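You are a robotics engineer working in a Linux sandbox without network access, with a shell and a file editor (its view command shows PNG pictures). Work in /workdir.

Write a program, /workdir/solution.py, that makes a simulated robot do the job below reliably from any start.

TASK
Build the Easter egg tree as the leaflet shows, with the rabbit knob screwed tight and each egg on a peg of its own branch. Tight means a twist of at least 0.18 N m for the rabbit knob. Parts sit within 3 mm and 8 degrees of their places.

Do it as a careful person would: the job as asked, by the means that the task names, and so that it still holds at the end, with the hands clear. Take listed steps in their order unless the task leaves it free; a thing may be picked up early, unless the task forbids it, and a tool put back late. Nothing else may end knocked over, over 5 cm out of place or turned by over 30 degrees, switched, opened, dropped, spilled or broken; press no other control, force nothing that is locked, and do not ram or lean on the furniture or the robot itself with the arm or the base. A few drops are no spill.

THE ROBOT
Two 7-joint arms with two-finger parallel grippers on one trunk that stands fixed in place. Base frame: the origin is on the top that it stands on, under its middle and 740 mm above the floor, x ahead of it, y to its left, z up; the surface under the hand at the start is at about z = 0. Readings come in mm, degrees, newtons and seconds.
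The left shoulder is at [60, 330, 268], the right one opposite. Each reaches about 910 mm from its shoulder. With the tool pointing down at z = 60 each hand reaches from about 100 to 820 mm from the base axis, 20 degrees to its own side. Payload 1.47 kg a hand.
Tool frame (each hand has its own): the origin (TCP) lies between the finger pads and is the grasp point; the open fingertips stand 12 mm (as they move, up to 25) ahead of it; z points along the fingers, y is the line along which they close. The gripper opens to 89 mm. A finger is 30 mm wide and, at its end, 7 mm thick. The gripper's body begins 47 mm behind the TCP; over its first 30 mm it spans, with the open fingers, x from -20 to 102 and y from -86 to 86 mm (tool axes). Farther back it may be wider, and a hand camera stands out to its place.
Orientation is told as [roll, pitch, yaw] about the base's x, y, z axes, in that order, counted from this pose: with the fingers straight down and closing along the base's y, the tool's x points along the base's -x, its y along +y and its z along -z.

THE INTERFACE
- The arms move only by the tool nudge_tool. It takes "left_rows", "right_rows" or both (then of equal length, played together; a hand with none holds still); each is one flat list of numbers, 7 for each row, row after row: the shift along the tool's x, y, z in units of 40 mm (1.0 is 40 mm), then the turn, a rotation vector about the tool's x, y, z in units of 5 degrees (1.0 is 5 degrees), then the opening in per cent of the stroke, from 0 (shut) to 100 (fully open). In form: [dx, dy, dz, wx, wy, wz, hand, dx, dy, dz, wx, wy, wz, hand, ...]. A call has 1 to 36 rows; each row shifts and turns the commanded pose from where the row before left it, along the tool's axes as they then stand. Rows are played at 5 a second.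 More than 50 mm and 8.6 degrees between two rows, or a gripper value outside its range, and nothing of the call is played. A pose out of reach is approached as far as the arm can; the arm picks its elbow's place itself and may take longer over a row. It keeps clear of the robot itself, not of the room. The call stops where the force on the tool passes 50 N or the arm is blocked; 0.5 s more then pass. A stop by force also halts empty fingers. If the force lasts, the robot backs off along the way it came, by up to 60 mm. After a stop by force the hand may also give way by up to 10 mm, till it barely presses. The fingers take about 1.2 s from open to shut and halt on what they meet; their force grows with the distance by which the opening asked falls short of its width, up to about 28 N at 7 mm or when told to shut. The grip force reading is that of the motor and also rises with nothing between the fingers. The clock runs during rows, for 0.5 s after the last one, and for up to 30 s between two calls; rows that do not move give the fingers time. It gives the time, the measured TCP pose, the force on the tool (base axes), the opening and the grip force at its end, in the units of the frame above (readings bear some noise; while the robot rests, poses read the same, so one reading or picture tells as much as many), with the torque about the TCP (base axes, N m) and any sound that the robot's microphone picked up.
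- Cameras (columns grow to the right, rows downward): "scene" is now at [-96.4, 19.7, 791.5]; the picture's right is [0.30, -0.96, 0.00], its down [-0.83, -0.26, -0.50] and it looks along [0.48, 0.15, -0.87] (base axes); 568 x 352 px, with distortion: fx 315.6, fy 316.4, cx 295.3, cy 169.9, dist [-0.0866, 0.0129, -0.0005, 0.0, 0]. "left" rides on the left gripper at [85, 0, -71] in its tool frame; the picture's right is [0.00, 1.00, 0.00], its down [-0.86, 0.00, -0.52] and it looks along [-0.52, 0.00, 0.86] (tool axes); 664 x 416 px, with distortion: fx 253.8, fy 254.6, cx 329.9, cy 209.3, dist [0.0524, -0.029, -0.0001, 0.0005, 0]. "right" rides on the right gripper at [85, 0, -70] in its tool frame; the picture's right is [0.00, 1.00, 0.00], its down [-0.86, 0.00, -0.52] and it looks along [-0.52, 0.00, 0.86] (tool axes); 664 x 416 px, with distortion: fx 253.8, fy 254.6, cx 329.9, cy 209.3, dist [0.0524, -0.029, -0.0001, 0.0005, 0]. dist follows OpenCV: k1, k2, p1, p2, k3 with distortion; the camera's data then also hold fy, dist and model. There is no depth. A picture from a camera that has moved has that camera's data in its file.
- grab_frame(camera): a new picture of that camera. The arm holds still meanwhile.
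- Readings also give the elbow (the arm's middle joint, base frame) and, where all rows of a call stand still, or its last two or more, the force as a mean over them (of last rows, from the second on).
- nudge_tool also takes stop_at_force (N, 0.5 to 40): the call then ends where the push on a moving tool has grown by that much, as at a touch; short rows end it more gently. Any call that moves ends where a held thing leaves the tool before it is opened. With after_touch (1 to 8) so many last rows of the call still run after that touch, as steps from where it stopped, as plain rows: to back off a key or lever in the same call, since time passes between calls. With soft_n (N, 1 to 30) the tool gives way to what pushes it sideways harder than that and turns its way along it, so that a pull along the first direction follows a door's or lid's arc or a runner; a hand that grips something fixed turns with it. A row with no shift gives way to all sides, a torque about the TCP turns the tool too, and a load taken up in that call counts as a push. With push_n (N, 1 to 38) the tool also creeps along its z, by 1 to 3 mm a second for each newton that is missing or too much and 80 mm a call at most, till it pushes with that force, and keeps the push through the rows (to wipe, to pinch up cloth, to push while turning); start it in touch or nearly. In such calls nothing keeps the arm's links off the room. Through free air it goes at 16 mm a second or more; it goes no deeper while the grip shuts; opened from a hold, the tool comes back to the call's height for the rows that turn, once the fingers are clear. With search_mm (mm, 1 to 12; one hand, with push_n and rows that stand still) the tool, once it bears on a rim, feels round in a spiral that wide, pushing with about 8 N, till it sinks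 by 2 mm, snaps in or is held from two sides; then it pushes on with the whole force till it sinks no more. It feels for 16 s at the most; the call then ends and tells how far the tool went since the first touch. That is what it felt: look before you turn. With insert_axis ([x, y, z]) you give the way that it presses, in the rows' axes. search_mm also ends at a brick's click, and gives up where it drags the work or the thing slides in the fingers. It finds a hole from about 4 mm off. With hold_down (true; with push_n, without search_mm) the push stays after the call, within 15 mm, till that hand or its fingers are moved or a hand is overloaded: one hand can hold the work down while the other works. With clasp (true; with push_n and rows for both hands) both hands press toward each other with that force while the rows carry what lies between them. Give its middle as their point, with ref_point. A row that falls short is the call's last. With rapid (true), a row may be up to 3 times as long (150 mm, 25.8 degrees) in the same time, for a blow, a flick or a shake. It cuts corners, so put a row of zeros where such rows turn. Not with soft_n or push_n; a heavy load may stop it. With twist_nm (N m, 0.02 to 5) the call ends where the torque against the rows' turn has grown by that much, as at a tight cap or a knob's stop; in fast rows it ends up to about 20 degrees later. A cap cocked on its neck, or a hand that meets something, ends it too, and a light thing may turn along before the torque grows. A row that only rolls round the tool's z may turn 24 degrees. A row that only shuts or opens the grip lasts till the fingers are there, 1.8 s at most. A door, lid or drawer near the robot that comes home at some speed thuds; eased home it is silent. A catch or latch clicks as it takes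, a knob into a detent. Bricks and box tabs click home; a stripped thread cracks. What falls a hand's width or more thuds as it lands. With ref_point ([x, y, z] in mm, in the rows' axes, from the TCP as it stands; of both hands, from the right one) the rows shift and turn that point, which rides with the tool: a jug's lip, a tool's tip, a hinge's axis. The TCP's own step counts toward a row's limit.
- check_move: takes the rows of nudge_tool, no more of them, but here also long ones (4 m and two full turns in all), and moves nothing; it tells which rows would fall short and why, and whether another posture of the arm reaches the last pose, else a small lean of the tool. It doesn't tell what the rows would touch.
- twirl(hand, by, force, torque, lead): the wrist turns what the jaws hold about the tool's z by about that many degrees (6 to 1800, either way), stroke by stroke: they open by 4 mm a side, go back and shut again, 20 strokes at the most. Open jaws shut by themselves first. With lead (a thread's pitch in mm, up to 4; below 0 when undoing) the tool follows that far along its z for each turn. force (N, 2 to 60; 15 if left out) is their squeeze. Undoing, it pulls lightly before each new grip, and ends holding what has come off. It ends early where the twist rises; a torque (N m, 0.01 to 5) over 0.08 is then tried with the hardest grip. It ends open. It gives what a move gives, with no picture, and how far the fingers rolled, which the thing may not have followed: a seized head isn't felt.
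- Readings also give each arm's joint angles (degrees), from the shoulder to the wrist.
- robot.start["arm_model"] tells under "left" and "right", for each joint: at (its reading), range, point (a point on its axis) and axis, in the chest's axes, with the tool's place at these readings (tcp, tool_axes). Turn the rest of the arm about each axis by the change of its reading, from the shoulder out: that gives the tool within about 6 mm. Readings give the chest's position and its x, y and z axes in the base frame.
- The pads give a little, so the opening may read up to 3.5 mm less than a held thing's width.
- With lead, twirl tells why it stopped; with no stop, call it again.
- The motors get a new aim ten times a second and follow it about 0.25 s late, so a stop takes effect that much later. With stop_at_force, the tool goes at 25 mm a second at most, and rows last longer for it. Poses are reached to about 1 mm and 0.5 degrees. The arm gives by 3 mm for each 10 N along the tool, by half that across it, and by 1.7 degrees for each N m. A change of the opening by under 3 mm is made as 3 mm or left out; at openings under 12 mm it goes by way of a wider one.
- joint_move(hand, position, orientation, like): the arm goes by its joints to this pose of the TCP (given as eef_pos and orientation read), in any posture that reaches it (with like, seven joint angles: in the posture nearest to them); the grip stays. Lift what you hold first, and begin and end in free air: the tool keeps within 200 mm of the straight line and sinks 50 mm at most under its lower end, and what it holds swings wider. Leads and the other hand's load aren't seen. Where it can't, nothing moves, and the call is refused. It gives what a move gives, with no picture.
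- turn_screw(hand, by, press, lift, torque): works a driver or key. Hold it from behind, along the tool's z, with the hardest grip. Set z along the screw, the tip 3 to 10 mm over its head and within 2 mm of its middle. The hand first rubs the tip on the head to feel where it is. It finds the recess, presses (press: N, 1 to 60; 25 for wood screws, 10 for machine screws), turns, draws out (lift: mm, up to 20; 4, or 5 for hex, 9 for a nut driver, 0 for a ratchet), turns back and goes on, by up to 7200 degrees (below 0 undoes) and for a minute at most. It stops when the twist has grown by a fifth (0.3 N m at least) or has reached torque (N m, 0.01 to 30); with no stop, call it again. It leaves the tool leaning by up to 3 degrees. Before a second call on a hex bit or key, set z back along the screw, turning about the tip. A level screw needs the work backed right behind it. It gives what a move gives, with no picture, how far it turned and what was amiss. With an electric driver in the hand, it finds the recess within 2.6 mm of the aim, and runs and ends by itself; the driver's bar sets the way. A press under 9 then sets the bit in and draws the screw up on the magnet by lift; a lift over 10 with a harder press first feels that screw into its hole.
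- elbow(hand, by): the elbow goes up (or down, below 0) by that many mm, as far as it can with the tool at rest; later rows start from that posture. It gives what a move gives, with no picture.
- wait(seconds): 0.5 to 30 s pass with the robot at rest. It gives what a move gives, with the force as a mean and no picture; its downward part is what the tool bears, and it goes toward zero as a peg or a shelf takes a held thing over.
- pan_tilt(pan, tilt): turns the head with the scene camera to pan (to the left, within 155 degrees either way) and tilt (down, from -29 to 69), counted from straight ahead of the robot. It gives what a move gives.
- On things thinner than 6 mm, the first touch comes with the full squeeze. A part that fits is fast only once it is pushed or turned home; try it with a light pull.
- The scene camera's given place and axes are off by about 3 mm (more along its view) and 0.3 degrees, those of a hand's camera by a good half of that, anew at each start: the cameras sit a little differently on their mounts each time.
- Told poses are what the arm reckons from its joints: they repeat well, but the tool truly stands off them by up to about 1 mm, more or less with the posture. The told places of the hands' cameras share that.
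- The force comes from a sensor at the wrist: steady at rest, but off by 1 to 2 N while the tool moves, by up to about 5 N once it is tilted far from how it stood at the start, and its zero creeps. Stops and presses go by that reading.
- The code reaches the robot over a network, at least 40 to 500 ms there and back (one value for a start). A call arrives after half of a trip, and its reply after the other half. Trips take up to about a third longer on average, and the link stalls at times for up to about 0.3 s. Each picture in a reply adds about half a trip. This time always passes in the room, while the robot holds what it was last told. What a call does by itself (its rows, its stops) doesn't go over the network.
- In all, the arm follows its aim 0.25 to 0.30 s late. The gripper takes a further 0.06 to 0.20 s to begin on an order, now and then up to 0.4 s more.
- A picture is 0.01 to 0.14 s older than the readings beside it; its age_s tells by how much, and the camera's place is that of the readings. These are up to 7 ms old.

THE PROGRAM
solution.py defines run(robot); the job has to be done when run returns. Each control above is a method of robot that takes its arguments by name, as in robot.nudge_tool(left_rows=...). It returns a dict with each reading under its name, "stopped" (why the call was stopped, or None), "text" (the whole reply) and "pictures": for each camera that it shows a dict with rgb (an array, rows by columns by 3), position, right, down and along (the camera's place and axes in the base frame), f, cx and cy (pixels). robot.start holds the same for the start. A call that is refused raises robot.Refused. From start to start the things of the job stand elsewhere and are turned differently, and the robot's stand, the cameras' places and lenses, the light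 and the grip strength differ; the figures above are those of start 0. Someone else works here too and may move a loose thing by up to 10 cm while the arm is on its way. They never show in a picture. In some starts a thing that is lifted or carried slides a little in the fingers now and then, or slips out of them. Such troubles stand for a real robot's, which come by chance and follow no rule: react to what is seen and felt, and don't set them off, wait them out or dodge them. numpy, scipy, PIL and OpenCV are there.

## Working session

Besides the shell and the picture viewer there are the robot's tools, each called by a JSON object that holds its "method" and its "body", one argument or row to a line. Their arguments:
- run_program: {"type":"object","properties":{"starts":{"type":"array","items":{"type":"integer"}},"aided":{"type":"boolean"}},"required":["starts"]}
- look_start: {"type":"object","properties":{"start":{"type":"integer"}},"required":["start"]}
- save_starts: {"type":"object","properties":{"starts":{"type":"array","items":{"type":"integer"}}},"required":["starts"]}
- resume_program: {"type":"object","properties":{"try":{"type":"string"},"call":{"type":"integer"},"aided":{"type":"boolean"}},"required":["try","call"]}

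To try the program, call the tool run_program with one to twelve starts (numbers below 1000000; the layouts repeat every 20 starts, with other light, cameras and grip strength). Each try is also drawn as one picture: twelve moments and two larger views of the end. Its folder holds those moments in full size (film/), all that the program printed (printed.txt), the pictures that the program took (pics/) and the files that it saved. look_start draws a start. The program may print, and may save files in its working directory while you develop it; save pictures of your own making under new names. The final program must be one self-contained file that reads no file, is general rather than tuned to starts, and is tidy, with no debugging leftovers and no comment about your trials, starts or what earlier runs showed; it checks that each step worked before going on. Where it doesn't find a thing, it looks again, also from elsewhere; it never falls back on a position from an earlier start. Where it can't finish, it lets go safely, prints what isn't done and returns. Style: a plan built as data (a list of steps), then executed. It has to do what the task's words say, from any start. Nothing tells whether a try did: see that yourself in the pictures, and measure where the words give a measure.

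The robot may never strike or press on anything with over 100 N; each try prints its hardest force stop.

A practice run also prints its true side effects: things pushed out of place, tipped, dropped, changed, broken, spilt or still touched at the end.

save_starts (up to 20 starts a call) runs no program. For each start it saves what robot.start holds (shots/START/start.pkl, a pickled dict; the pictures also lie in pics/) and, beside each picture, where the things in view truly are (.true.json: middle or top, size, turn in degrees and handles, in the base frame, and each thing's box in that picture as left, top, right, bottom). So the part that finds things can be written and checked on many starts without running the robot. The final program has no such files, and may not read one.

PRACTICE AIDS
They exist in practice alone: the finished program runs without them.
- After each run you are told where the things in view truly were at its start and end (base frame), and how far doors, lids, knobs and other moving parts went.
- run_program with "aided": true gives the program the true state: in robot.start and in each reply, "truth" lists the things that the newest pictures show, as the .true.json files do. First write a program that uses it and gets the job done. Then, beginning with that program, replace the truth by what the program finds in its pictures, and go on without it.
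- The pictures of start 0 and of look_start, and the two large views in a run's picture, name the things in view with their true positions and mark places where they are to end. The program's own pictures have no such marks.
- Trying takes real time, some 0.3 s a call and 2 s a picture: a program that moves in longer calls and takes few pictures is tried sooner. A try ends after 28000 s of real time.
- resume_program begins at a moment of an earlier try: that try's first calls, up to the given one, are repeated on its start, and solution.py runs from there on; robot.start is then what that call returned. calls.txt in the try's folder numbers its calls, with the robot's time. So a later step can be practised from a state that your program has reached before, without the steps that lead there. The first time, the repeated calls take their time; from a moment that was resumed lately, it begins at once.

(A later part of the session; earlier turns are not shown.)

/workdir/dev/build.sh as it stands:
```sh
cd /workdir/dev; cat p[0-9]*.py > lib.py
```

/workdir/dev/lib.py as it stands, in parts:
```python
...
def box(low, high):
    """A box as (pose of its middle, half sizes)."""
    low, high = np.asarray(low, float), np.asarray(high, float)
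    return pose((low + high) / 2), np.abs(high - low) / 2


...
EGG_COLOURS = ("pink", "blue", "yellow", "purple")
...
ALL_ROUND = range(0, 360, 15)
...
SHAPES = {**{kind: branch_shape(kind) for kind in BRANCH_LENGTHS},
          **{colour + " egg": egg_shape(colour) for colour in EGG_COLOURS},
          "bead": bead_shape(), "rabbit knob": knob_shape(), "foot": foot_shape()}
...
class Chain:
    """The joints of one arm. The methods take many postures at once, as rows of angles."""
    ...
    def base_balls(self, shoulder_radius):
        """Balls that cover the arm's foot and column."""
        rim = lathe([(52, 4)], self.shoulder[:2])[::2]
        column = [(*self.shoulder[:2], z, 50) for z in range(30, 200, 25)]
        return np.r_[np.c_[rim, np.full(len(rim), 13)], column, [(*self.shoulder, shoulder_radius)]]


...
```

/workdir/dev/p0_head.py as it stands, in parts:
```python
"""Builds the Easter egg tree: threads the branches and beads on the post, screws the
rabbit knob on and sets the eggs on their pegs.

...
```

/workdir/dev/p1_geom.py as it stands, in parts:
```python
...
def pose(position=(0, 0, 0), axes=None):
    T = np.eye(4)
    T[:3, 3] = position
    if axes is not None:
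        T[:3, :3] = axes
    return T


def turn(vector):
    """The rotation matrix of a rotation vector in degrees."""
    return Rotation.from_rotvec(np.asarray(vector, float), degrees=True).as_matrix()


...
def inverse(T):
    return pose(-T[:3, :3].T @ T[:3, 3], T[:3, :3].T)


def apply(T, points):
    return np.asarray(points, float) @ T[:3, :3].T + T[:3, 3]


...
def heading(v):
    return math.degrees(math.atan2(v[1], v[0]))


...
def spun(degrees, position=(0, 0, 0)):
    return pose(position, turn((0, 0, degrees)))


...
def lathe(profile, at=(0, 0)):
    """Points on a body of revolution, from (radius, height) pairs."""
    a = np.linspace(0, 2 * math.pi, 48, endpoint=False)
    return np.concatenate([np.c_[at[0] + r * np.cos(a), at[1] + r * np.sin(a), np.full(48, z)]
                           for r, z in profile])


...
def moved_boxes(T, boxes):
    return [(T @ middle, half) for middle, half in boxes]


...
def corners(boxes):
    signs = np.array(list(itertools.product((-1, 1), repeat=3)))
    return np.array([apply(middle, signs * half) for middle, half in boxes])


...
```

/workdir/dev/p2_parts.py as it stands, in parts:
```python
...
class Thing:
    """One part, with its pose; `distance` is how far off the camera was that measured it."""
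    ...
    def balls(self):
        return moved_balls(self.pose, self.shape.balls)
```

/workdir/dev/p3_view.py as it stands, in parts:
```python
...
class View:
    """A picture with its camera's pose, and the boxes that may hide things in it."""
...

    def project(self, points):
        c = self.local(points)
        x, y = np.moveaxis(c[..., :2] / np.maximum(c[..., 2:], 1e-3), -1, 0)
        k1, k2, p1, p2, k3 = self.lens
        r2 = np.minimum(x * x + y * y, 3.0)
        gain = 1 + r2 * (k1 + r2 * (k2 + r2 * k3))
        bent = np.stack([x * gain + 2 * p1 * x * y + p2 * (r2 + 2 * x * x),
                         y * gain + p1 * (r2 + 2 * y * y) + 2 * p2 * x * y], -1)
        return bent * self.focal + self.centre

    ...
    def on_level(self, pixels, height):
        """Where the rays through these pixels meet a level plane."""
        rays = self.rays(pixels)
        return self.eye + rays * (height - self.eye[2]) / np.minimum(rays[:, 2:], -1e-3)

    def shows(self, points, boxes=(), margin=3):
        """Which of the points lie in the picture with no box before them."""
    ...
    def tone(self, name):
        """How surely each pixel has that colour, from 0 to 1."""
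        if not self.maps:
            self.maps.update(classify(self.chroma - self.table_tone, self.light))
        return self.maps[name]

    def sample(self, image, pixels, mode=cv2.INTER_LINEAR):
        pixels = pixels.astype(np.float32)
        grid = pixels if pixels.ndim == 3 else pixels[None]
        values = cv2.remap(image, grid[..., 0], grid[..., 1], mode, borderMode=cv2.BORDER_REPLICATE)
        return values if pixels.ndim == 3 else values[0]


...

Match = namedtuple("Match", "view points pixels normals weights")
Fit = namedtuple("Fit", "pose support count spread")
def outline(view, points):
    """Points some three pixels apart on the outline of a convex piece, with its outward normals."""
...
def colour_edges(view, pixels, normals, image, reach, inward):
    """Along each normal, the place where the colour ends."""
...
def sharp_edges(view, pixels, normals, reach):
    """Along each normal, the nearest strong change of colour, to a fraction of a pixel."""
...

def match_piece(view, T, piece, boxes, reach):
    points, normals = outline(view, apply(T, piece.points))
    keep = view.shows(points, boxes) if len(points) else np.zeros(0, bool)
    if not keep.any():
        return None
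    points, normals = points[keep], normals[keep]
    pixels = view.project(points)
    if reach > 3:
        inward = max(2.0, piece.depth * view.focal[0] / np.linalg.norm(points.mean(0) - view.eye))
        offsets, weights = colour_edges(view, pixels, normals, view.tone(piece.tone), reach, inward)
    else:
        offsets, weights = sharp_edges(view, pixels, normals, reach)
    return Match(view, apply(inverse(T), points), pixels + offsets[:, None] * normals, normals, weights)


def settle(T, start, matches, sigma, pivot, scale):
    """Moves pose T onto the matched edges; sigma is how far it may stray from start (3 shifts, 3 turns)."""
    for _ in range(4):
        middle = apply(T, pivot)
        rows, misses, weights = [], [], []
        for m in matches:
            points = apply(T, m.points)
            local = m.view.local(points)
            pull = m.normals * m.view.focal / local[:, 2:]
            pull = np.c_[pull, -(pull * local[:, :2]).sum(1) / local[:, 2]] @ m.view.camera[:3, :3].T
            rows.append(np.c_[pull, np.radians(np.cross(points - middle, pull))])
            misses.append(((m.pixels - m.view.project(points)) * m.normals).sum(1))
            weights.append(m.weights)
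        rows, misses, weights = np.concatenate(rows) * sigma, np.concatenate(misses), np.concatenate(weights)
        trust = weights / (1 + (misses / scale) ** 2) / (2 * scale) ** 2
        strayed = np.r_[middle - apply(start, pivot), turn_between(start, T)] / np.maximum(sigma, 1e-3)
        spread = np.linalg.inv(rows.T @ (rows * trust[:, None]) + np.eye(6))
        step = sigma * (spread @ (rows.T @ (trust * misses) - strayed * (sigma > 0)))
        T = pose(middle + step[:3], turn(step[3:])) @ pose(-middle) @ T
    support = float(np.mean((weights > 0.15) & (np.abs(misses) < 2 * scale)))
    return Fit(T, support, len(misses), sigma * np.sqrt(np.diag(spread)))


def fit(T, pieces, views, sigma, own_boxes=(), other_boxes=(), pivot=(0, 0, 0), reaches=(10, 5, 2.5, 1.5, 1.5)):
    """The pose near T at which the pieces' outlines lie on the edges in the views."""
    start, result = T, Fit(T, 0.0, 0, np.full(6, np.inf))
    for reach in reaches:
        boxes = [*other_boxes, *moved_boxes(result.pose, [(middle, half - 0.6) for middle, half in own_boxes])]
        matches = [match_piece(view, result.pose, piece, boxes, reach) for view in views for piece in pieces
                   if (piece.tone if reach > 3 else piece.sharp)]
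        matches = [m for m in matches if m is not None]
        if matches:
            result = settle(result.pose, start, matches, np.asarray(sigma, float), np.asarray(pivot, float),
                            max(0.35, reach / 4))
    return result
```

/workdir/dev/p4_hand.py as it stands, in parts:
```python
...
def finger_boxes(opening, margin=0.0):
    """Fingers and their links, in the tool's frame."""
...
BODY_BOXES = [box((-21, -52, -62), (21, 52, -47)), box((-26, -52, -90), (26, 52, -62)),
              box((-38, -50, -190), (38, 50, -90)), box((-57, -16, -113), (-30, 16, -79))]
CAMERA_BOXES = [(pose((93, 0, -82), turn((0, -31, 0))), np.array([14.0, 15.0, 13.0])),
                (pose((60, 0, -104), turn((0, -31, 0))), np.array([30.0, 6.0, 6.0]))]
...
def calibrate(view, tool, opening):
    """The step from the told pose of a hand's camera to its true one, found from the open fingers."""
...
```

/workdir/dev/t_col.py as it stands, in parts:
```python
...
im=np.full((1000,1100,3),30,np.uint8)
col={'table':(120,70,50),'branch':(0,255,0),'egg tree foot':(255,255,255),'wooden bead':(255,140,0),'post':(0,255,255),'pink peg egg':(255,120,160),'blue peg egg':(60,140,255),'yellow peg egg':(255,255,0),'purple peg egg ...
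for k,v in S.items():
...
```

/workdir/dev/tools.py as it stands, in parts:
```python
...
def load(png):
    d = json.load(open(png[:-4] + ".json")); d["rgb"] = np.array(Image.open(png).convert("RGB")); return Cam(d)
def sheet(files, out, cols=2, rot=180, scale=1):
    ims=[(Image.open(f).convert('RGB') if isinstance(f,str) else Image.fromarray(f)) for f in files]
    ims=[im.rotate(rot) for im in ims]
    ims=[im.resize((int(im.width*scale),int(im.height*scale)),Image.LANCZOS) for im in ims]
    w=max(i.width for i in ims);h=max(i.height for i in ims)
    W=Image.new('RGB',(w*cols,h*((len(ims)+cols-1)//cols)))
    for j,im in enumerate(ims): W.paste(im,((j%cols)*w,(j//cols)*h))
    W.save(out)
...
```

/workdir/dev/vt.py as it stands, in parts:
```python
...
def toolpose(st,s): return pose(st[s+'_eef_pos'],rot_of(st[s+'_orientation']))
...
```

View /workdir/pics/a.png

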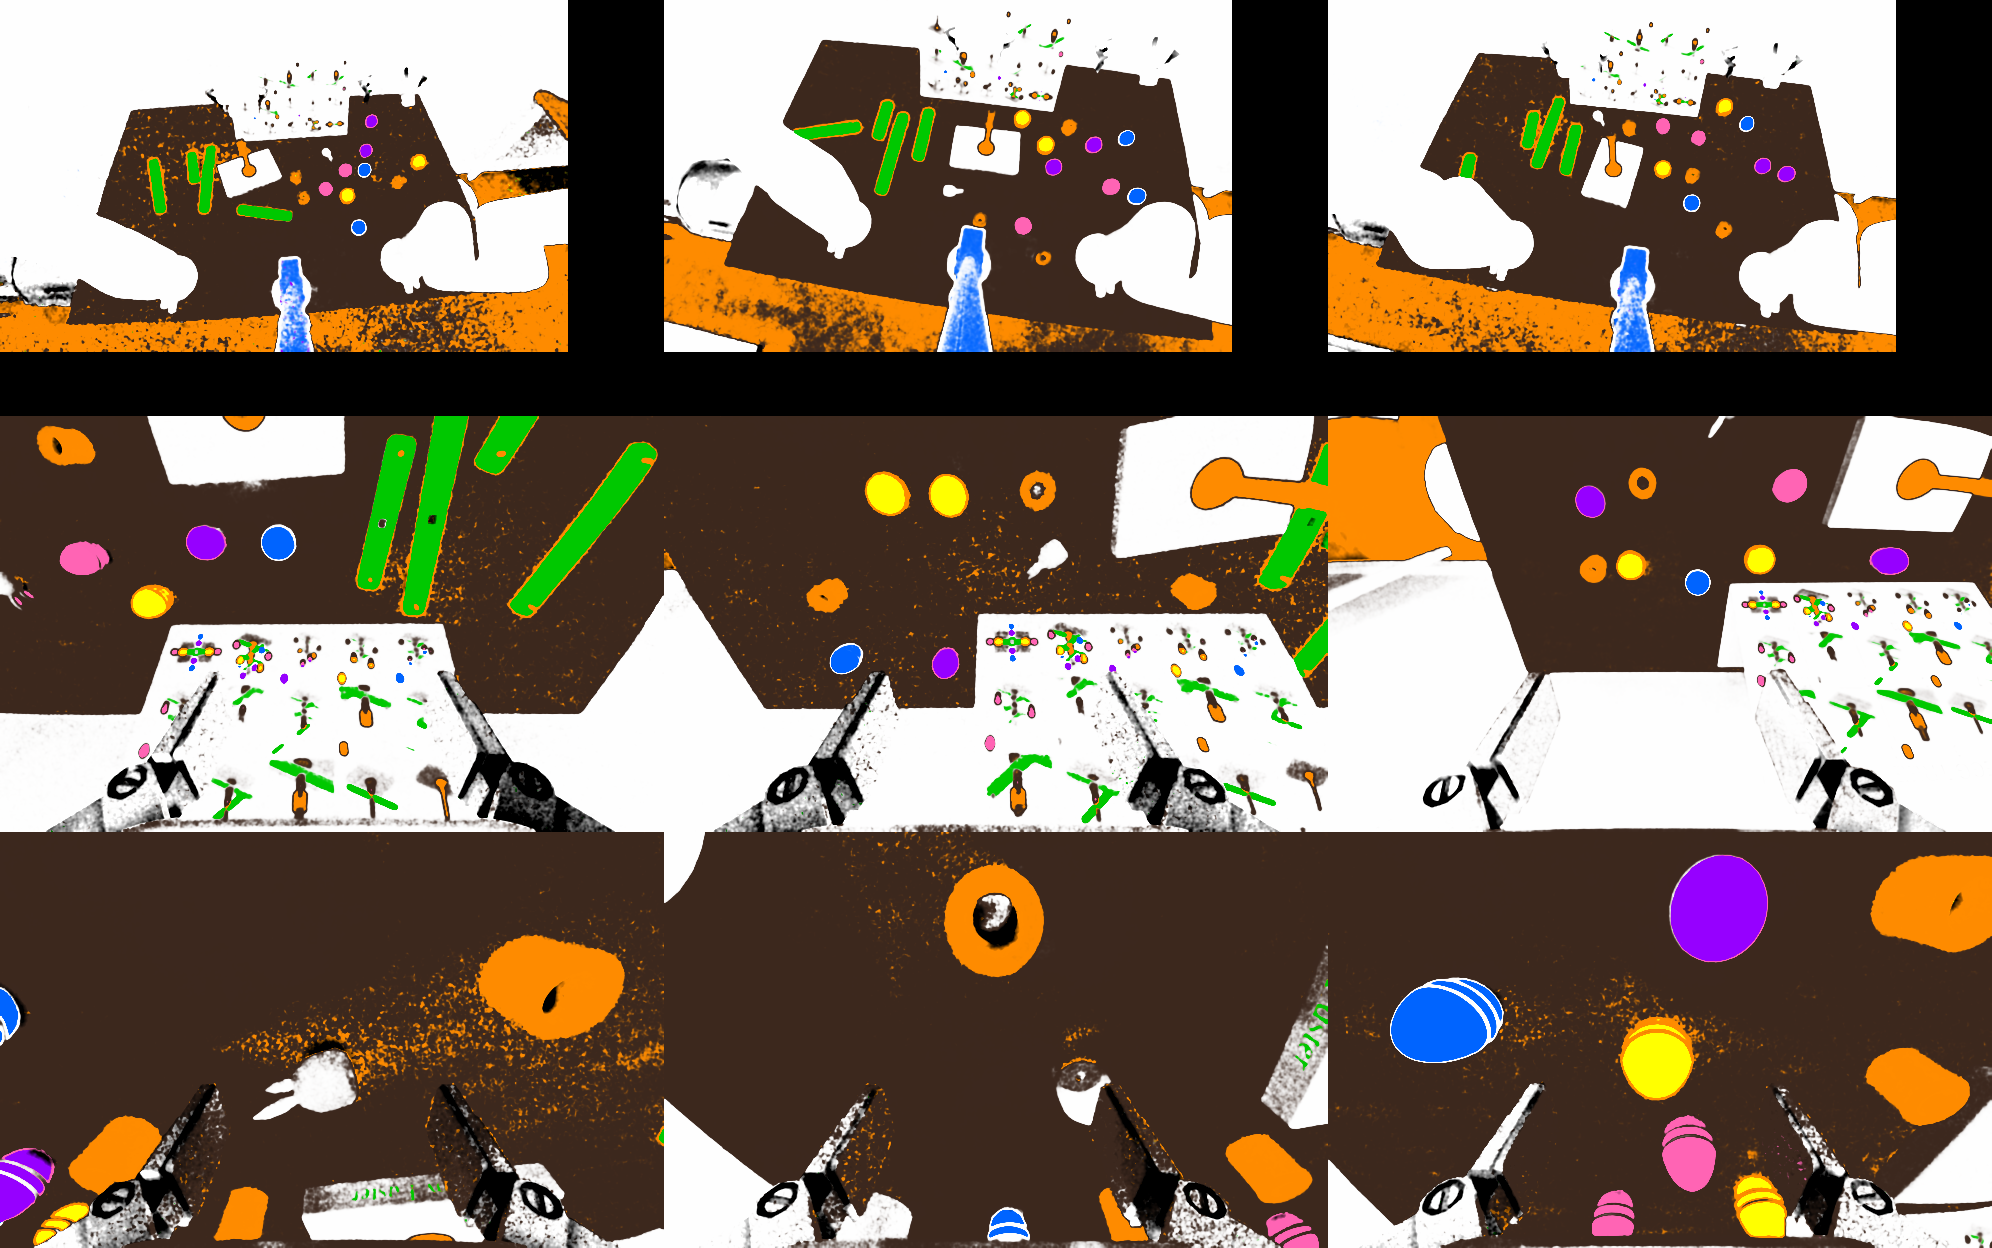

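```bash
cd /workdir/dev; python3 - <<'E'
s=open('p3_view.py').read()
a=s.index('def match_piece');b=s.index('def settle')
s=s[:a]+'''def visible_outline(view, T, piece, boxes):
    """The visible points of a piece's outline, their normals, and their share of the whole outline."""
    points, normals = outline(view, apply(T, piece.points))
    keep = view.shows(points, boxes) if len(points) else np.zeros(0, bool)
    return points[keep], normals[keep], keep.sum() / max(len(keep), 1)


def match_piece(view, T, piece, boxes, reach, by_colour):
    """The edges within `reach` mm of a piece's outline."""
    points, normals, share = visible_outline(view, T, piece, boxes)
    if not share:
        return None
    pixels, scale = view.project(points), view.pixels_per_mm(points.mean(0))
    reach = float(np.clip(round(2 * reach * scale) / 2, 1.5, 25))
    if by_colour:
        offsets, weights = colour_edges(view, pixels, normals, view.tone(piece.tone), reach, max(2, piece.depth * scale))
    else:
        offsets, weights = sharp_edges(view, pixels, normals, reach)
    return Match(view, apply(inverse(T), points), pixels + offsets[:, None] * normals, normals, weights, reach)


'''+s[b:]
s=s.replace('"view points pixels normals weights")','"view points pixels normals weights reach")')
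s=s.replace('def settle(T, start, matches, sigma, pivot, scale):','def settle(T, start, matches, sigma, pivot):')
s=s.replace('''    for _ in range(4):
        middle = apply(T, pivot)
        rows, misses, weights = [], [], []''','''    weights = np.concatenate([m.weights for m in matches])
    scale = np.concatenate([np.full(len(m.weights), max(0.35, m.reach / 4)) for m in matches])
    for _ in range(4):
        middle = apply(T, pivot)
        rows, misses = [], []''')
s=s.replace('''            weights.append(m.weights)
        rows, misses, weights = np.concatenate(rows) * sigma, np.concatenate(misses), np.concatenate(weights)''','''        rows, misses = np.concatenate(rows) * sigma, np.concatenate(misses)''')
s=s.replace('(np.abs(misses) < 2 * scale)','(np.abs(misses) < 0.9)')
a=s.index('def fit(')
s=s[:a]+'''def fit(T, shape, views, sigma, other_boxes=(), reach=10.0):
    """The pose within about `reach` mm of T at which the shape's outlines lie on the edges in the views."""
    start, result = T, Fit(T, 0.0, 0, np.full(6, np.inf))
    stages = [(r, True) for r in (20, 10, 4) if r <= reach] + [(2.5, False), (1.2, False), (0.6, False)]
    for stage, by_colour in stages:
        boxes = [*other_boxes, *moved_boxes(result.pose, [(middle, half - 0.8) for middle, half in shape.boxes])]
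        matches = [match_piece(view, result.pose, piece, boxes, stage, by_colour) for view in views
                   for piece in shape.pieces if (piece.tone if by_colour else piece.sharp)]
        matches = [m for m in matches if m is not None]
        if matches:
            result = settle(result.pose, start, matches, np.asarray(sigma, float), (0, 0, shape.middle))
    return result


def colour_match(view, T, shape, other_boxes=()):
    """How much more of the shape's colour lies just inside its outline than outside, and the share in view."""
    points, normals, share = visible_outline(view, T, shape.pieces[0], other_boxes)
    if not share:
        return 0.0, 0.0
    pixels, step = view.project(points), normals * (1.2 + 2.5 * view.pixels_per_mm(points.mean(0)))
    image = view.tone(shape.tone)
    return float(np.mean(view.sample(image, pixels - step) - view.sample(image, pixels + step))), share


'''
s=s.replace('''    def project(self, points):''','''    def pixels_per_mm(self, point):
        return self.focal[0] / np.linalg.norm(point - self.eye)

    def project(self, points):''')
open('p3_view.py','w').write(s)
s=open('p4_hand.py').read()
s=s.replace('normals, weights)\n\n\ndef calibrate','normals, weights, reach)\n\n\ndef calibrate')
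s=s.replace('''sigma, pivot,
                       max(0.35, reach / 4))''','sigma, pivot)')
open('p4_hand.py','w').write(s.rstrip('\n')+'\n\n\n')
E
cat > p6_find.py <<'E'
# ---------------------------------------------------------------- finding things

LEAFLET_WIDTH, LEAFLET_LENGTH, LEAFLET_LEAN = 420.0, 305.0, 30.0
# The leaflet stands in the middle of the table's far side; these are counted from its foot.
TABLE_LOW, TABLE_HIGH, WALL = np.array([-587.0, -620.0]), np.array([213.0, 620.0]), 228.0

Sighting = namedtuple("Sighting", "thing support contrast share")


def find_leaflet(views):
    """The place on the table of the middle of the leaflet's lower edge: a bright sheet on a darker ground."""
    half, slope = LEAFLET_WIDTH / 2, turn((0, LEAFLET_LEAN, 0))
    rim = [((0, y, 6), -Z) for y in np.linspace(-half + 10, half - 10, 16)]
    rim += [((0, side * half, z), side * Y) for side in (-1, 1) for z in np.linspace(15, 130, 8)]
    places = np.array([(x, y, 0.0) for x in range(400, 700, 5) for y in range(-250, 400, 5)])
    score = np.zeros(len(places))
    for view in views:
        inner, outer = (view.project(places[:, None] + np.array([p + step * n for p, n in rim]) @ slope.T)
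                        for step in (-5, 8))
        seen = ((inner > 0) & (inner < view.size - 1)).all(-1)
        step = view.sample(view.light, inner) - view.sample(view.light, outer)
        score += ((np.clip(step, -0.2, 0.6) - 0.1) * seen).sum(1)
    return places[score.argmax()] if score.max() > 6 else None


def table_tone(view):
    grid = np.array([(x, y, 0.0) for x in np.linspace(130, 480, 16) for y in np.linspace(-430, 430, 36)])
    return np.median(view.sample(view.chroma, view.project(grid[view.shows(grid)])), axis=0)


def lying(shape, position, direction):
    """The pose of a round part that lies on its side at a position on the ground, its top toward a heading."""
    middle = np.add(position, (0, 0, shape.width / 2))
    return spun(direction, middle) @ pose(axes=turn((0, 90, 0))) @ pose((0, 0, -shape.middle))


def guesses(view, shape, pixels, ground):
    """Poses of the shape that a patch of its colour may stand for, the likeliest first."""
    spots = view.on_level(pixels, ground + shape.middle)[:, :2]
    centre, sides, direction = cv2.minAreaRect(spots.astype(np.float32))
    if shape.spins is not ALL_ROUND:
        length = 2 * shape.boxes[0][1][0]
        fits = -25 < max(sides) - length < 30 and min(sides) > 0.6 * shape.width
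        return [spun(direction + 90 * (sides[1] > sides[0]), (*centre, ground))] if fits else []
    if max(sides) > 150 or min(sides) < 0.45 * shape.width:
        return []
    centre = np.r_[view.on_level(pixels.mean(0, keepdims=True), ground + shape.middle)[0, :2], ground]
    axis = heading(np.linalg.eigh(np.cov(spots.T))[1][:, 1])
    on_side = [lying(shape, centre, axis + k) for k in (0, 180, 90, 270)]
    return [*on_side, pose(centre)] if shape.family == "knob" else [pose(centre), *on_side]


def measure(thing, view, other_boxes, reach=10.0):
    """Fits a thing that rests on level ground to one view."""
    shape = thing.shape
    spin = 0 if thing.upright and shape.spins is ALL_ROUND else 8 if thing.upright else 25
    sigma = np.array([reach, reach, 0, 0, 0, spin], float)
    found = fit(thing.pose, shape, [view], sigma, other_boxes, reach)
    seen = Thing(thing.kind, found.pose, float(np.linalg.norm(view.eye - thing.middle)))
    return Sighting(seen, found.support, *colour_match(view, found.pose, shape, other_boxes))


def covers(view, thing, pixels):
    """Which of the pixels lie on the thing as the view shows it."""
    hull = cv2.convexHull(view.project(corners(thing.boxes).reshape(-1, 3)).astype(np.float32))
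    return np.array([cv2.pointPolygonTest(hull, (float(u), float(v)), True) > -1.5 for u, v in pixels])


def patches(view, tone):
    """The patches of one colour as arrays of pixels, the largest first."""
    mask = cv2.morphologyEx((view.tone(tone) > 0.5).astype(np.uint8), cv2.MORPH_OPEN, np.ones((3, 3), np.uint8))
    if tone in EGG_COLOURS:
        mask = cv2.morphologyEx(mask, cv2.MORPH_CLOSE, np.ones((7, 7), np.uint8))
    count, labels, stats, _ = cv2.connectedComponentsWithStats(mask, connectivity=4)
    for label in sorted(range(1, count), key=lambda k: -stats[k, cv2.CC_STAT_AREA]):
        area = stats[label, cv2.CC_STAT_AREA]
        if area >= 25:
            yield np.argwhere(labels == label)[::1 + area // 600, ::-1].astype(float), area


def identify(view, tone, pixels, ground, other_boxes):
    """The part that explains a patch of colour best, if any does."""
    best, best_score = None, 0.0
    for kind, shape in SHAPES.items():
        for T in guesses(view, shape, pixels, ground) if shape.tone == tone else ():
            seen = measure(Thing(kind, T), view, other_boxes)
            if seen.support < 0.45 or seen.contrast < 0.45 or seen.share < (0.6 if shape.spins is ALL_ROUND else 0.8):
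                continue
            score = seen.support + seen.contrast + 2 * covers(view, seen.thing, pixels[::4]).mean()
            if score > best_score + (0.15 if best and best.thing.upright and shape.family != "knob" else 0):
                best, best_score = seen, score
            if score > 3.6 and shape.family != "knob":
                return best
    return best


E
sh build.sh; cat > t_det.py <<'E'
from vt import *
def arm_screens(st):
    chest=pose(st['chest position'],np.array(st['chest axes']).T);out=[box((-45,-45,0),(45,45,700))]
    for s in ('left','right'):
        c=Chain(st['arm_model'][s],chest)
        B=np.r_[c.balls(np.array([st[s+'_joint angles']]))[0],c.base_balls(110)[24::3],c.base_balls(110)[-1:]]
        out.append((s,[box(b[:3]-b[3]*.9,b[:3]+b[3]*.9) for b in B],moved_boxes(toolpose(st,s),finger_boxes(88.8,2)+BODY_BOXES),moved_boxes(toolpose(st,s),CAMERA_BOXES)))
    return out
def views_of(st):
    A=arm_screens(st);V={}
    for s in ('scene','left','right'):
        v=View(st['pictures'][s])
        if s!='scene': v.camera=v.told@calibrate(v,toolpose(st,s),88.8)[0]
        v.screens=[A[0]]+[b for n,l,h,c in A[1:] for b in l+h+(c if n!=s else [])]
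        v.table_tone=table_tone(v);V[s]=v
    return V
if __name__=='__main__':
  ims=[];strips=[]
  for i in range(20):
    st=pickle.load(open(f'../shots/{i}/start.pkl','rb'));V=views_of(st)
    t=time.time();L=find_leaflet(V.values());print(i,'leaflet',L,round(time.time()-t,2),[v.table_tone for v in V.values()])
    F=pose(L,turn((0,30,0)))
    v=min((V['left'],V['right']),key=lambda v:(not v.shows(apply(F,[(0,-170,50)]))[0],np.linalg.norm(v.eye-apply(F,(0,-170,50)))))
    ys,zs=np.meshgrid(np.arange(-40,-225,-.5),np.arange(110,-10,-.5));strips.append(v.sample(v.rgb,v.project(apply(F,np.stack([0*ys,ys,zs],-1))),cv2.INTER_CUBIC).clip(0,255).astype(np.uint8))
  sheet(strips,'../pics/a.png',5,rot=0)
E
python3 t_det.py
```

```text
0 leaflet [530. 180.   0.] 0.15 [array([ 0.18, -0.24], dtype=float32), array([ 0.16, -0.18], dtype=float32), array([ 0.12, -0.15], dtype=float32)]
1 leaflet [ 540. -140.    0.] 0.1 [array([ 0.22, -0.23], dtype=float32), array([ 0.16, -0.18], dtype=float32), array([ 0.19, -0.18], dtype=float32)]
2 leaflet [485.  10.   0.] 0.1 [array([ 0.16, -0.2 ], dtype=float32), array([ 0.14, -0.2 ], dtype=float32), array([ 0.16, -0.16], dtype=float32)]
3 leaflet [535. 155.   0.] 0.1 [array([ 0.16, -0.14], dtype=float32), array([ 0.1, -0.1], dtype=float32), array([ 0.18, -0.14], dtype=float32)]
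4 leaflet [540.  60.   0.] 0.11 [array([ 0.11, -0.2 ], dtype=float32), array([ 0.09, -0.16], dtype=float32), array([ 0.16, -0.18], dtype=float32)]
5 leaflet [530. -40.   0.] 0.11 [array([ 0.21, -0.24], dtype=float32), array([ 0.19, -0.21], dtype=float32), array([ 0.2, -0.2], dtype=float32)]
6 leaflet [540.  60.   0.] 0.1 [array([ 0.19, -0.2 ], dtype=float32), array([ 0.22, -0.18], dtype=float32), array([ 0.2 , -0.16], dtype=float32)]
7 leaflet [540.  55.   0.] 0.1 [array([ 0.23, -0.19], dtype=float32), array([ 0.18, -0.16], dtype=float32), array([ 0.14, -0.12], dtype=float32)]
8 leaflet [535. 165.   0.] 0.11 [array([ 0.08, -0.22], dtype=float32), array([ 0.17, -0.18], dtype=float32), array([ 0.18, -0.18], dtype=float32)]
9 leaflet [480. -40.   0.] 0.12 [array([ 0.17, -0.15], dtype=float32), array([ 0.15, -0.12], dtype=float32), array([ 0.19, -0.15], dtype=float32)]
10 leaflet [485.  10.   0.] 0.11 [array([ 0.17, -0.17], dtype=float32), array([ 0.15, -0.14], dtype=float32), array([ 0.2 , -0.15], dtype=float32)]
11 leaflet [535. 160.   0.] 0.1 [array([ 0.2 , -0.17], dtype=float32), array([ 0.19, -0.13], dtype=float32), array([ 0.17, -0.12], dtype=float32)]
12 leaflet [ 540. -140.    0.] 0.11 [array([ 0.24, -0.18], dtype=float32), array([ 0.24, -0.2 ], dtype=float32), array([ 0.19, -0.13], dtype=float32)]
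13 leaflet [540.  10.   0.] 0.11 [array([ 0.16, -0.17], dtype=float32), array([ 0.18, -0.15], dtype=float32), array([ 0.19, -0.15], dtype=float32)]
14 leaflet [490. 115.   0.] 0.11 [array([ 0.13, -0.16], dtype=float32), array([ 0.16, -0.12], dtype=float32), array([ 0.14, -0.1 ], dtype=float32)]
15 leaflet [540.  55.   0.] 0.11 [array([ 0.21, -0.2 ], dtype=float32), array([ 0.16, -0.16], dtype=float32), array([ 0.18, -0.15], dtype=float32)]
16 leaflet [ 540. -140.    0.] 0.09 [array([ 0.16, -0.1 ], dtype=float32), array([ 0.15, -0.12], dtype=float32), array([ 0.14, -0.09], dtype=float32)]
17 leaflet [535.  30.   0.] 0.1 [array([ 0.06, -0.1 ], dtype=float32), array([ 0.16, -0.12], dtype=float32), array([ 0.13, -0.07], dtype=float32)]
18 leaflet [ 495. -160.    0.] 0.1 [array([ 0.18, -0.17], dtype=float32), array([ 0.16, -0.2 ], dtype=float32), array([ 0.19, -0.2 ], dtype=float32)]
19 leaflet [540.  60.   0.] 0.1 [array([ 0.21, -0.24], dtype=float32), array([ 0.15, -0.17], dtype=float32), array([ 0.15, -0.14], dtype=float32)]
```

View /workdir/pics/a.png

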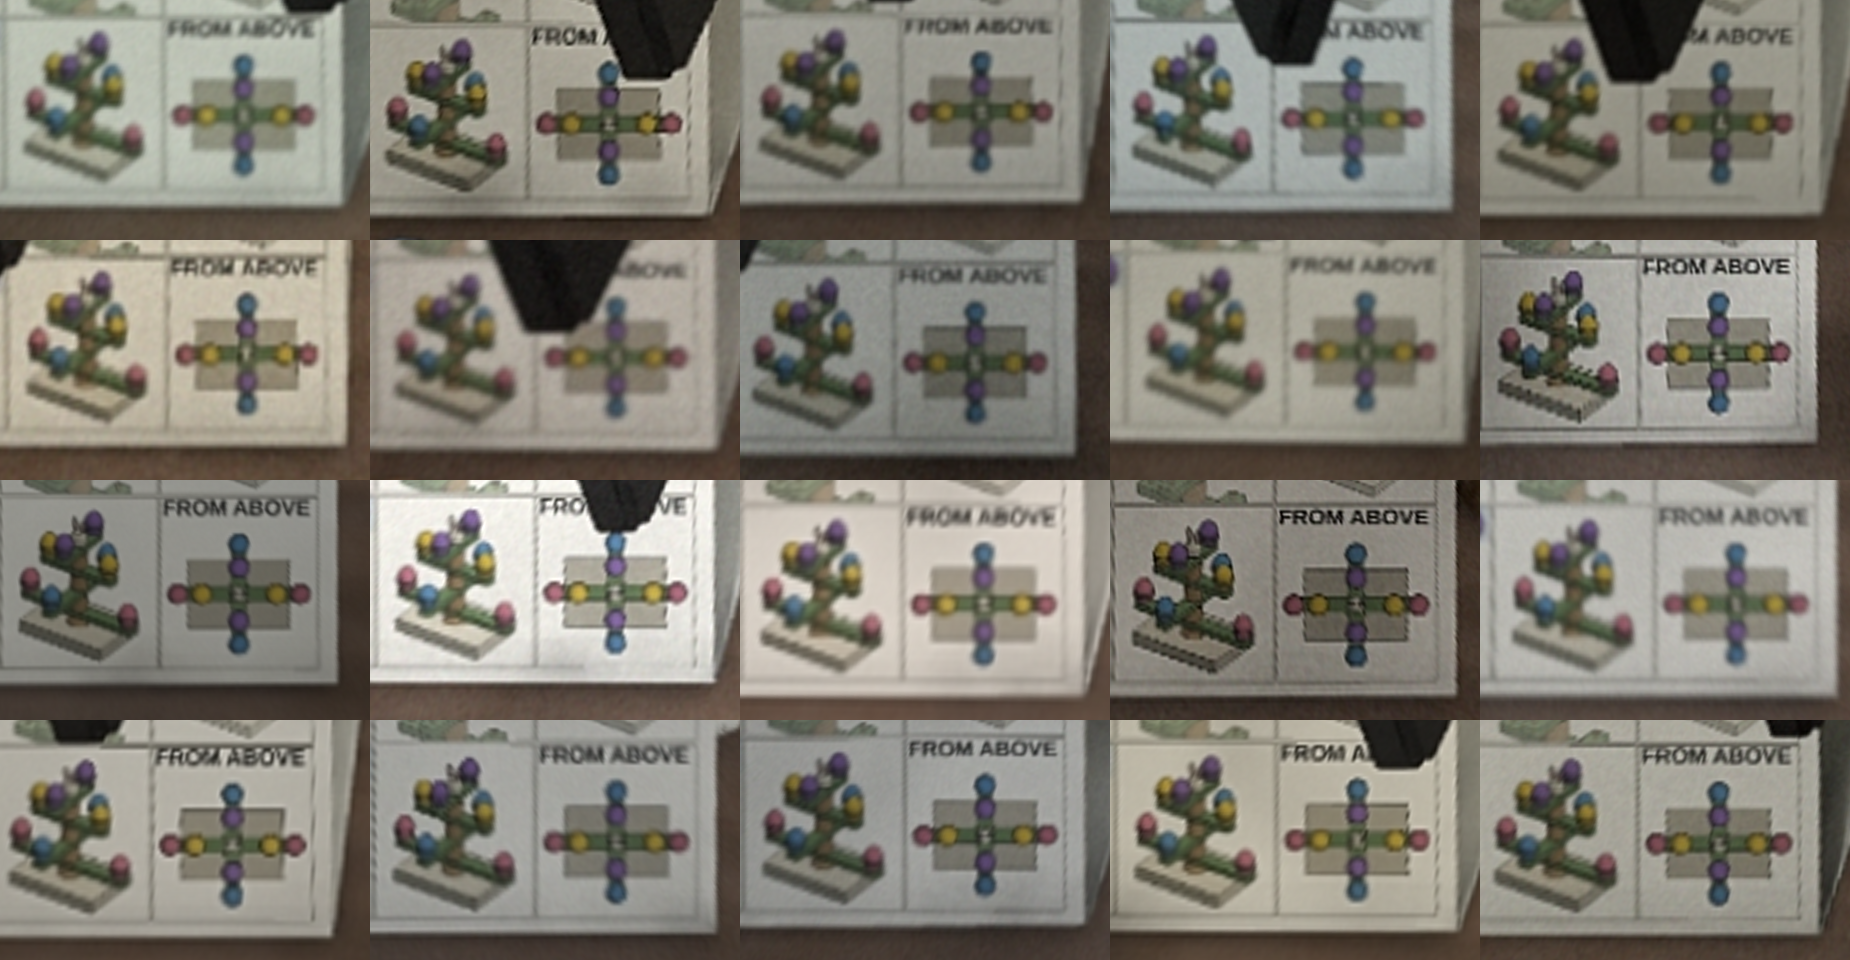

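```bash
cd /workdir/dev; cat >> p6_find.py <<'E'
class Table:
    """What is known of the table: the leaflet, the foot, the parts built onto it and the loose parts."""

    def __init__(self, leaflet):
        self.leaflet = leaflet
        half = LEAFLET_WIDTH / 2 + 4
        self.fixtures = [*moved_boxes(pose(leaflet, turn((0, LEAFLET_LEAN, 0))),
                                      [box((-3, -half, -60), (140, half, LEAFLET_LENGTH + 4))]),
                         box((leaflet[0] + WALL, -2000, -100), (leaflet[0] + WALL + 500, 2000, 1500))]
        self.foot, self.built, self.loose = None, [], []

    @property
    def tree(self):
        return [self.foot, *self.built] if self.foot else []

    def things(self, but=None):
        return [thing for thing in (*self.tree, *self.loose) if thing is not but]

    def boxes(self, but=None):
        return [self.fixtures[0], *(b for thing in self.things(but) for b in thing.boxes)]

    def inset(self, points):
        """How far inside the table's edges the points lie."""
        offset = np.asarray(points)[..., :2] - self.leaflet[:2]
        return np.minimum(offset - TABLE_LOW, TABLE_HIGH - offset).min(-1)

    def move_tree(self, foot):
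        """Takes a new measurement of the foot, and the parts built onto it along with it."""
        for thing in self.built:
            thing.pose = foot.pose @ inverse(self.foot.pose) @ thing.pose
        self.foot.pose, self.foot.distance = foot.pose, foot.distance

    def sightings(self, view, near, radius):
        """The parts that a view shows within a radius of a point, built ones left out."""
        found = []
        for tone in (*EGG_COLOURS, "green", "white", "wood"):
            for pixels, area in patches(view, tone):
                spots = view.on_level(pixels, 18)
                free = (self.inset(spots) > 5) & view.shows(spots, self.fixtures[:1], margin=0)
                middle = spots[free].mean(0) if free.any() else None
                if (middle is None or np.linalg.norm((middle - near)[:2]) > radius
                        or area * free.mean() < 200 * view.pixels_per_mm(middle) ** 2):
                    continue
                known = [*self.built, *(seen.thing for seen in found)]
                if any(thing.shape.tone == tone and covers(view, thing, pixels[free][::12]).mean() > 0.6
                       for thing in known):
                    continue
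                screens = [b for thing in (*known, *self.tree) for b in thing.boxes
                           if thing is not self.foot or area < 4000 * view.pixels_per_mm(middle) ** 2]
                seen = identify(view, tone, pixels[free], 0.0, [self.fixtures[0], *screens])
                if seen:
                    found.append(seen)
        return [seen.thing for seen in found]

    def observe(self, view, near=np.zeros(3), radius=2000.0):
        """Brings the loose parts up to date from a view, and returns those that it shows."""
        shown = []
        for thing in self.sightings(view, near, radius):
            if thing.kind == "foot":
                self.foot = self.foot or thing
                continue
            same = [old for old in self.loose if old.shape.tone == thing.shape.tone and overlap(old, thing)]
            if same and thing.distance > 1.3 * same[0].distance + 100 and alike(same[0], thing):
                thing = same[0]
            self.loose = [old for old in self.loose if old not in same] + [thing]
            shown.append(thing)
        for thing in [t for t in self.loose if t not in shown and np.linalg.norm((t.middle - near)[:2]) < radius]:
            seen = measure(thing, view, self.boxes(but=thing))
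            if seen.share > 0.4 and seen.support > 0.5 and seen.contrast > 0.5:
                if seen.thing.distance < 1.3 * thing.distance + 100:
                    thing.pose, thing.distance = seen.thing.pose, seen.thing.distance
                shown.append(thing)
            elif seen.share > 0.5 and seen.contrast < 0.25:
                self.loose.remove(thing)
        return shown


def overlap(a, b):
    """Whether two measurements put their parts in the same space."""
    return (cdist(a.balls[:, :3], b.balls[:, :3]) - a.balls[:, 3:] - b.balls[:, 3]).min() < -7


def alike(a, b):
    """Whether two measurements agree, as well as they can from where they were taken."""
    return a.kind == b.kind and np.linalg.norm((a.middle - b.middle)[:2]) < 2 + 0.015 * max(a.distance, b.distance)


E
sh build.sh; cat > t_det2.py <<'E'
from t_det import *
NAME={'egg tree foot':'foot','wooden bead':'bead'}
def kind_of(n): return NAME.get(n,n.replace(' peg','').replace('wooden ',''))
def truth_of(i):
    out=[]
    for s in ('scene','left','right'):
        for t in json.load(open(f'../shots/{i}/pics/000_{s}.true.json'))['things']:
            if not any(t['name']==o['name'] and t['centre']==o['centre'] for o in out): out.append(t)
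    return out
def compare(things,truth):
    msg=[];errs=[];left=list(things)
    for t in truth:
        k=kind_of(t['name']);c=[x for x in left if x.kind==k and np.linalg.norm(x.middle[:2]-t['centre'][:2])<25]
        if not c: msg.append(f"MISS {k} {t['centre']}");continue
        x=c[0];left.remove(x);e=np.linalg.norm(x.middle[:2]-t['centre'][:2]);errs.append(e)
        if x.upright==(k=='rabbit knob'): msg.append(f'ATT {k} d={x.distance:.0f}')
        if x.shape.spins is not ALL_ROUND and abs((heading(x.pose[:3,0])-t['yaw']+90)%180-90)>3: msg.append(f'YAW {k}')
    return msg+[f'EXTRA {x.kind} {x.middle.round()} up={x.upright} d={x.distance:.0f}' for x in left],np.round(sorted(errs)[-3:],1)
if __name__=='__main__':
  for i in map(int,sys.argv[1:] or range(20)):
    st=pickle.load(open(f'../shots/{i}/start.pkl','rb'));V=views_of(st)
    tb=Table(find_leaflet(V.values()));t=time.time()
    for v in V.values(): tb.observe(v)
    print(i,len(tb.things()),round(time.time()-t,1),*compare(tb.things(),truth_of(i)))
E
python3 t_det2.py
```

```text
0 16 1.1 ['MISS blue egg [137.0, -42.0, 25.0]', 'EXTRA rabbit knob [225. 110.  16.] up=False d=419'] [1.7 1.8 4. ]
1 12 0.9 ['MISS foot [399.0, -111.0, 105.0]', 'MISS longest branch [401.0, 122.0, 13.0]', 'MISS long branch [252.0, 326.0, 13.0]', 'MISS bead [226.0, -419.0, 17.0]', 'MISS blue egg [237.0, -578.0, 25.0]', 'MISS bead [209.0, -86.0, 17.0]', 'MISS yellow egg [240.0, -179.0, 25.0]', 'EXTRA long branch [428. 120.   7.] up=True d=346', 'EXTRA rabbit knob [ 302. -305.   16.] up=False d=389', 'EXTRA bead [400. -90.  17.] up=True d=530'] [1.3 1.4 4.2]
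2 11 1.0 ['MISS longest branch [280.0, 266.0, 13.0]', 'MISS bead [186.0, 76.0, 17.0]', 'MISS bead [121.0, -211.0, 17.0]', 'MISS blue egg [181.0, -316.0, 25.0]', 'MISS yellow egg [220.0, -39.0, 25.0]', 'MISS shortest branch [212.0, 419.0, 13.0]', 'MISS purple egg [129.0, -93.0, 25.0]', 'EXTRA short branch [324. 264.   7.] up=True d=396', 'EXTRA rabbit knob [428.  76.  16.] up=False d=546'] [1.7 3.3 6.8]
3 12 1.0 ['MISS foot [282.0, 106.0, 105.0]', 'MISS longest branch [389.0, 312.0, 13.0]', 'MISS pink egg [220.0, -151.0, 25.0]', 'MISS blue egg [115.0, -184.0, 25.0]', 'MISS shortest branch [279.0, 387.0, 13.0]', 'MISS purple egg [121.0, -101.0, 25.0]', 'EXTRA long branch [407. 312.   7.] up=True d=366', 'EXTRA rabbit knob [ 465. -259.   16.] up=False d=427'] [2.2 2.6 2.9]
4 14 1.1 ['MISS longest branch [341.0, 311.0, 13.0]', 'MISS pink egg [211.0, -161.0, 25.0]', 'MISS short branch [356.0, 249.0, 13.0]', 'MISS yellow egg [256.0, 134.0, 25.0]', 'MISS yellow egg [256.0, -243.0, 25.0]', 'EXTRA short branch [384. 311.   7.] up=True d=371', 'EXTRA shortest branch [375. 249.   7.] up=True d=346', 'EXTRA rabbit knob [ 355. -164.   16.] up=False d=357'] [1.7 2.7 3.6]
5 15 1.1 ['MISS longest branch [389.0, 262.0, 13.0]', 'MISS long branch [372.0, 437.0, 13.0]', 'MISS blue egg [166.0, -216.0, 25.0]', 'MISS short branch [241.0, 68.0, 13.0]', 'EXTRA long branch [417. 261.   7.] up=True d=361', 'EXTRA short branch [394. 443.   7.] up=True d=468', 'EXTRA rabbit knob [ 451. -158.   16.] up=False d=427'] [1.7 1.9 6.3]
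6 13 1.0 ['MISS bead [236.0, 66.0, 17.0]', 'MISS short branch [162.0, 182.0, 13.0]', 'MISS purple egg [205.0, -206.0, 25.0]'] [4.7 4.8 6.3]
7 13 1.0 ['MISS longest branch [315.0, 308.0, 13.0]', 'MISS pink egg [233.0, -39.0, 25.0]', 'MISS pink egg [292.0, -78.0, 25.0]', 'MISS long branch [547.0, 393.0, 13.0]', 'MISS blue egg [220.0, -179.0, 25.0]', 'MISS purple egg [222.0, -309.0, 25.0]', 'EXTRA short branch [366. 309.   7.] up=True d=365', 'EXTRA short branch [523. 396.   7.] up=True d=445', 'EXTRA rabbit knob [450. -53.  16.] up=False d=342'] [2.8 3.2 3.5]
8 14 1.2 ['MISS foot [262.0, 208.0, 105.0]', 'MISS longest branch [502.0, 405.0, 13.0]', 'MISS long branch [183.0, 480.0, 13.0]', 'MISS blue egg [141.0, 16.0, 25.0]', 'EXTRA long branch [482. 406.   7.] up=True d=527', 'EXTRA rabbit knob [256.  76.  16.] up=False d=419'] [1.6 2.2 5.4]
9 8 1.0 ['MISS foot [350.0, -34.0, 105.0]', 'MISS longest branch [316.0, 200.0, 13.0]', 'MISS bead [228.0, -279.0, 17.0]', 'MISS long branch [475.0, 408.0, 13.0]', 'MISS blue egg [150.0, -71.0, 25.0]', 'MISS blue egg [261.0, -175.0, 25.0]', 'MISS short branch [166.0, 49.0, 13.0]', 'MISS yellow egg [232.0, -86.0, 25.0]', 'MISS purple egg [159.0, -333.0, 25.0]', 'EXTRA shortest branch [381. 205.   7.] up=True d=453'] [2. 2. 2.]
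10 9 0.9 ['MISS longest branch [282.0, 257.0, 13.0]', 'MISS pink egg [115.0, -124.0, 25.0]', 'MISS pink egg [255.0, -357.0, 25.0]', 'MISS long branch [321.0, 482.0, 13.0]', 'MISS bead [115.0, -14.0, 17.0]', 'MISS blue egg [238.0, -428.0, 25.0]', 'MISS short branch [353.0, 180.0, 13.0]', 'MISS bead [43.0, -181.0, 17.0]', 'EXTRA shortest branch [223. 261.   7.] up=True d=883'] [1.5 1.6 6.4]
11 12 1.0 ['MISS foot [228.0, 157.0, 105.0]', 'MISS pink egg [189.0, -190.0, 25.0]', 'MISS long branch [273.0, 619.0, 13.0]', 'MISS bead [179.0, -51.0, 17.0]', 'MISS blue egg [173.0, -116.0, 25.0]', 'MISS short branch [293.0, 366.0, 13.0]', 'EXTRA rabbit knob [312. 144.  16.] up=False d=446', 'EXTRA rabbit knob [ 317. -312.   16.] up=False d=365'] [2.2 2.9 5.1]
12 14 1.1 ['MISS longest branch [415.0, 127.0, 13.0]', 'MISS pink egg [230.0, -111.0, 25.0]', 'MISS long branch [372.0, 333.0, 13.0]', 'MISS short branch [346.0, 61.0, 13.0]', 'EXTRA long branch [434. 125.   7.] up=True d=410', 'EXTRA short branch [381. 309.   7.] up=True d=504'] [2.  2.  2.1]
13 11 0.8 ['MISS foot [339.0, -15.0, 105.0]', 'MISS longest branch [433.0, 275.0, 13.0]', 'MISS pink egg [319.0, -456.0, 25.0]', 'MISS long branch [520.0, 483.0, 13.0]', 'MISS short branch [284.0, 204.0, 13.0]', 'MISS yellow egg [205.0, -235.0, 25.0]', 'EXTRA short branch [468. 275.   7.] up=True d=409'] [ 1.5  1.8 15.9]
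14 9 0.8 ['MISS foot [324.0, 116.0, 105.0]', 'MISS longest branch [345.0, 331.0, 13.0]', 'MISS pink egg [225.0, -358.0, 25.0]', 'MISS long branch [179.0, 456.0, 13.0]', 'MISS blue egg [302.0, -373.0, 25.0]', 'MISS bead [262.0, -155.0, 17.0]', 'MISS yellow egg [180.0, -38.0, 25.0]', 'MISS yellow egg [296.0, -299.0, 25.0]', 'MISS shortest branch [328.0, 627.0, 13.0]', 'MISS purple egg [190.0, -170.0, 25.0]', 'EXTRA short branch [389. 323.   7.] up=True d=381', 'EXTRA rabbit knob [411. 246.  16.] up=False d=341', 'EXTRA bead [329. 112.  17.] up=True d=317'] [1.1 1.5 8. ]
15 14 1.5 ['MISS foot [305.0, 89.0, 105.0]', 'MISS bead [168.0, -221.0, 17.0]', 'MISS long branch [198.0, 512.0, 13.0]', 'MISS blue egg [232.0, -135.0, 25.0]', 'EXTRA bead [309.  87.  17.] up=True d=343', 'EXTRA rabbit knob [490. 171.  14.] up=True d=549'] [2.8 3.2 4.1]
16 13 1.1 ['MISS foot [383.0, -145.0, 105.0]', 'MISS longest branch [298.0, 144.0, 13.0]', 'MISS pink egg [230.0, -177.0, 25.0]', 'MISS short branch [380.0, 70.0, 13.0]', 'EXTRA rabbit knob [ 655. -433.   16.] up=False d=1158'] [2.2 2.4 2.6]
17 13 1.3 ['MISS long branch [274.0, 477.0, 13.0]', 'MISS short branch [193.0, 226.0, 13.0]', 'MISS bead [133.0, -237.0, 17.0]', 'MISS purple egg [313.0, -383.0, 25.0]', 'EXTRA short branch [295. 484.   7.] up=True d=560'] [2.8 3.8 5.7]
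18 14 1.3 ['MISS longest branch [318.0, 100.0, 13.0]', 'MISS blue egg [217.0, -370.0, 25.0]', 'MISS bead [254.0, -114.0, 17.0]', 'MISS purple egg [261.0, -543.0, 25.0]', 'EXTRA long branch [345. 102.   7.] up=True d=425', 'EXTRA rabbit knob [ 441. -381.   16.] up=False d=392'] [2.5 3.7 5.9]
19 9 1.1 ['MISS pink egg [216.0, -228.0, 25.0]', 'MISS pink egg [306.0, -236.0, 25.0]', 'MISS bead [208.0, 163.0, 17.0]', 'MISS blue egg [210.0, -129.0, 25.0]', 'MISS bead [339.0, -318.0, 17.0]', 'MISS shortest branch [315.0, 303.0, 13.0]', 'MISS purple egg [299.0, -99.0, 25.0]'] [1.4 2.3 3.9]
```

```bash
cd /workdir/dev; cat > t_pole.py <<'E'
from t_det import *
ims=[]
for i in (9,16,10):
    st=pickle.load(open(f'../shots/{i}/start.pkl','rb'));v=View(st['pictures']['scene']);print(v.eye,st['head pan, tilt'])
    im=cv2.resize(v.rgb.astype(np.uint8),None,fx=4,fy=4,interpolation=cv2.INTER_CUBIC)
    for z in (0,100,200,300,400):
        for u,w in v.project(lathe([(55 if z==0 else 15,z)])): cv2.circle(im,(int(u*4+2),int(w*4+2)),1,(255,0,0),-1)
    c=v.project(np.zeros(3)).astype(int)*4;ims.append(im[-600:,c[0]-300:c[0]+300])
sheet(ims,'../pics/a.png',3,rot=0)
E
python3 t_pole.py
```

```text
[-96.5   1.5 788.4] [1.3, 62.7]
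[-94.9 -19.3 792.8] [-16.6, 58.9]
[-100.5    8.8  785.6] [8.5, 65.4]
```

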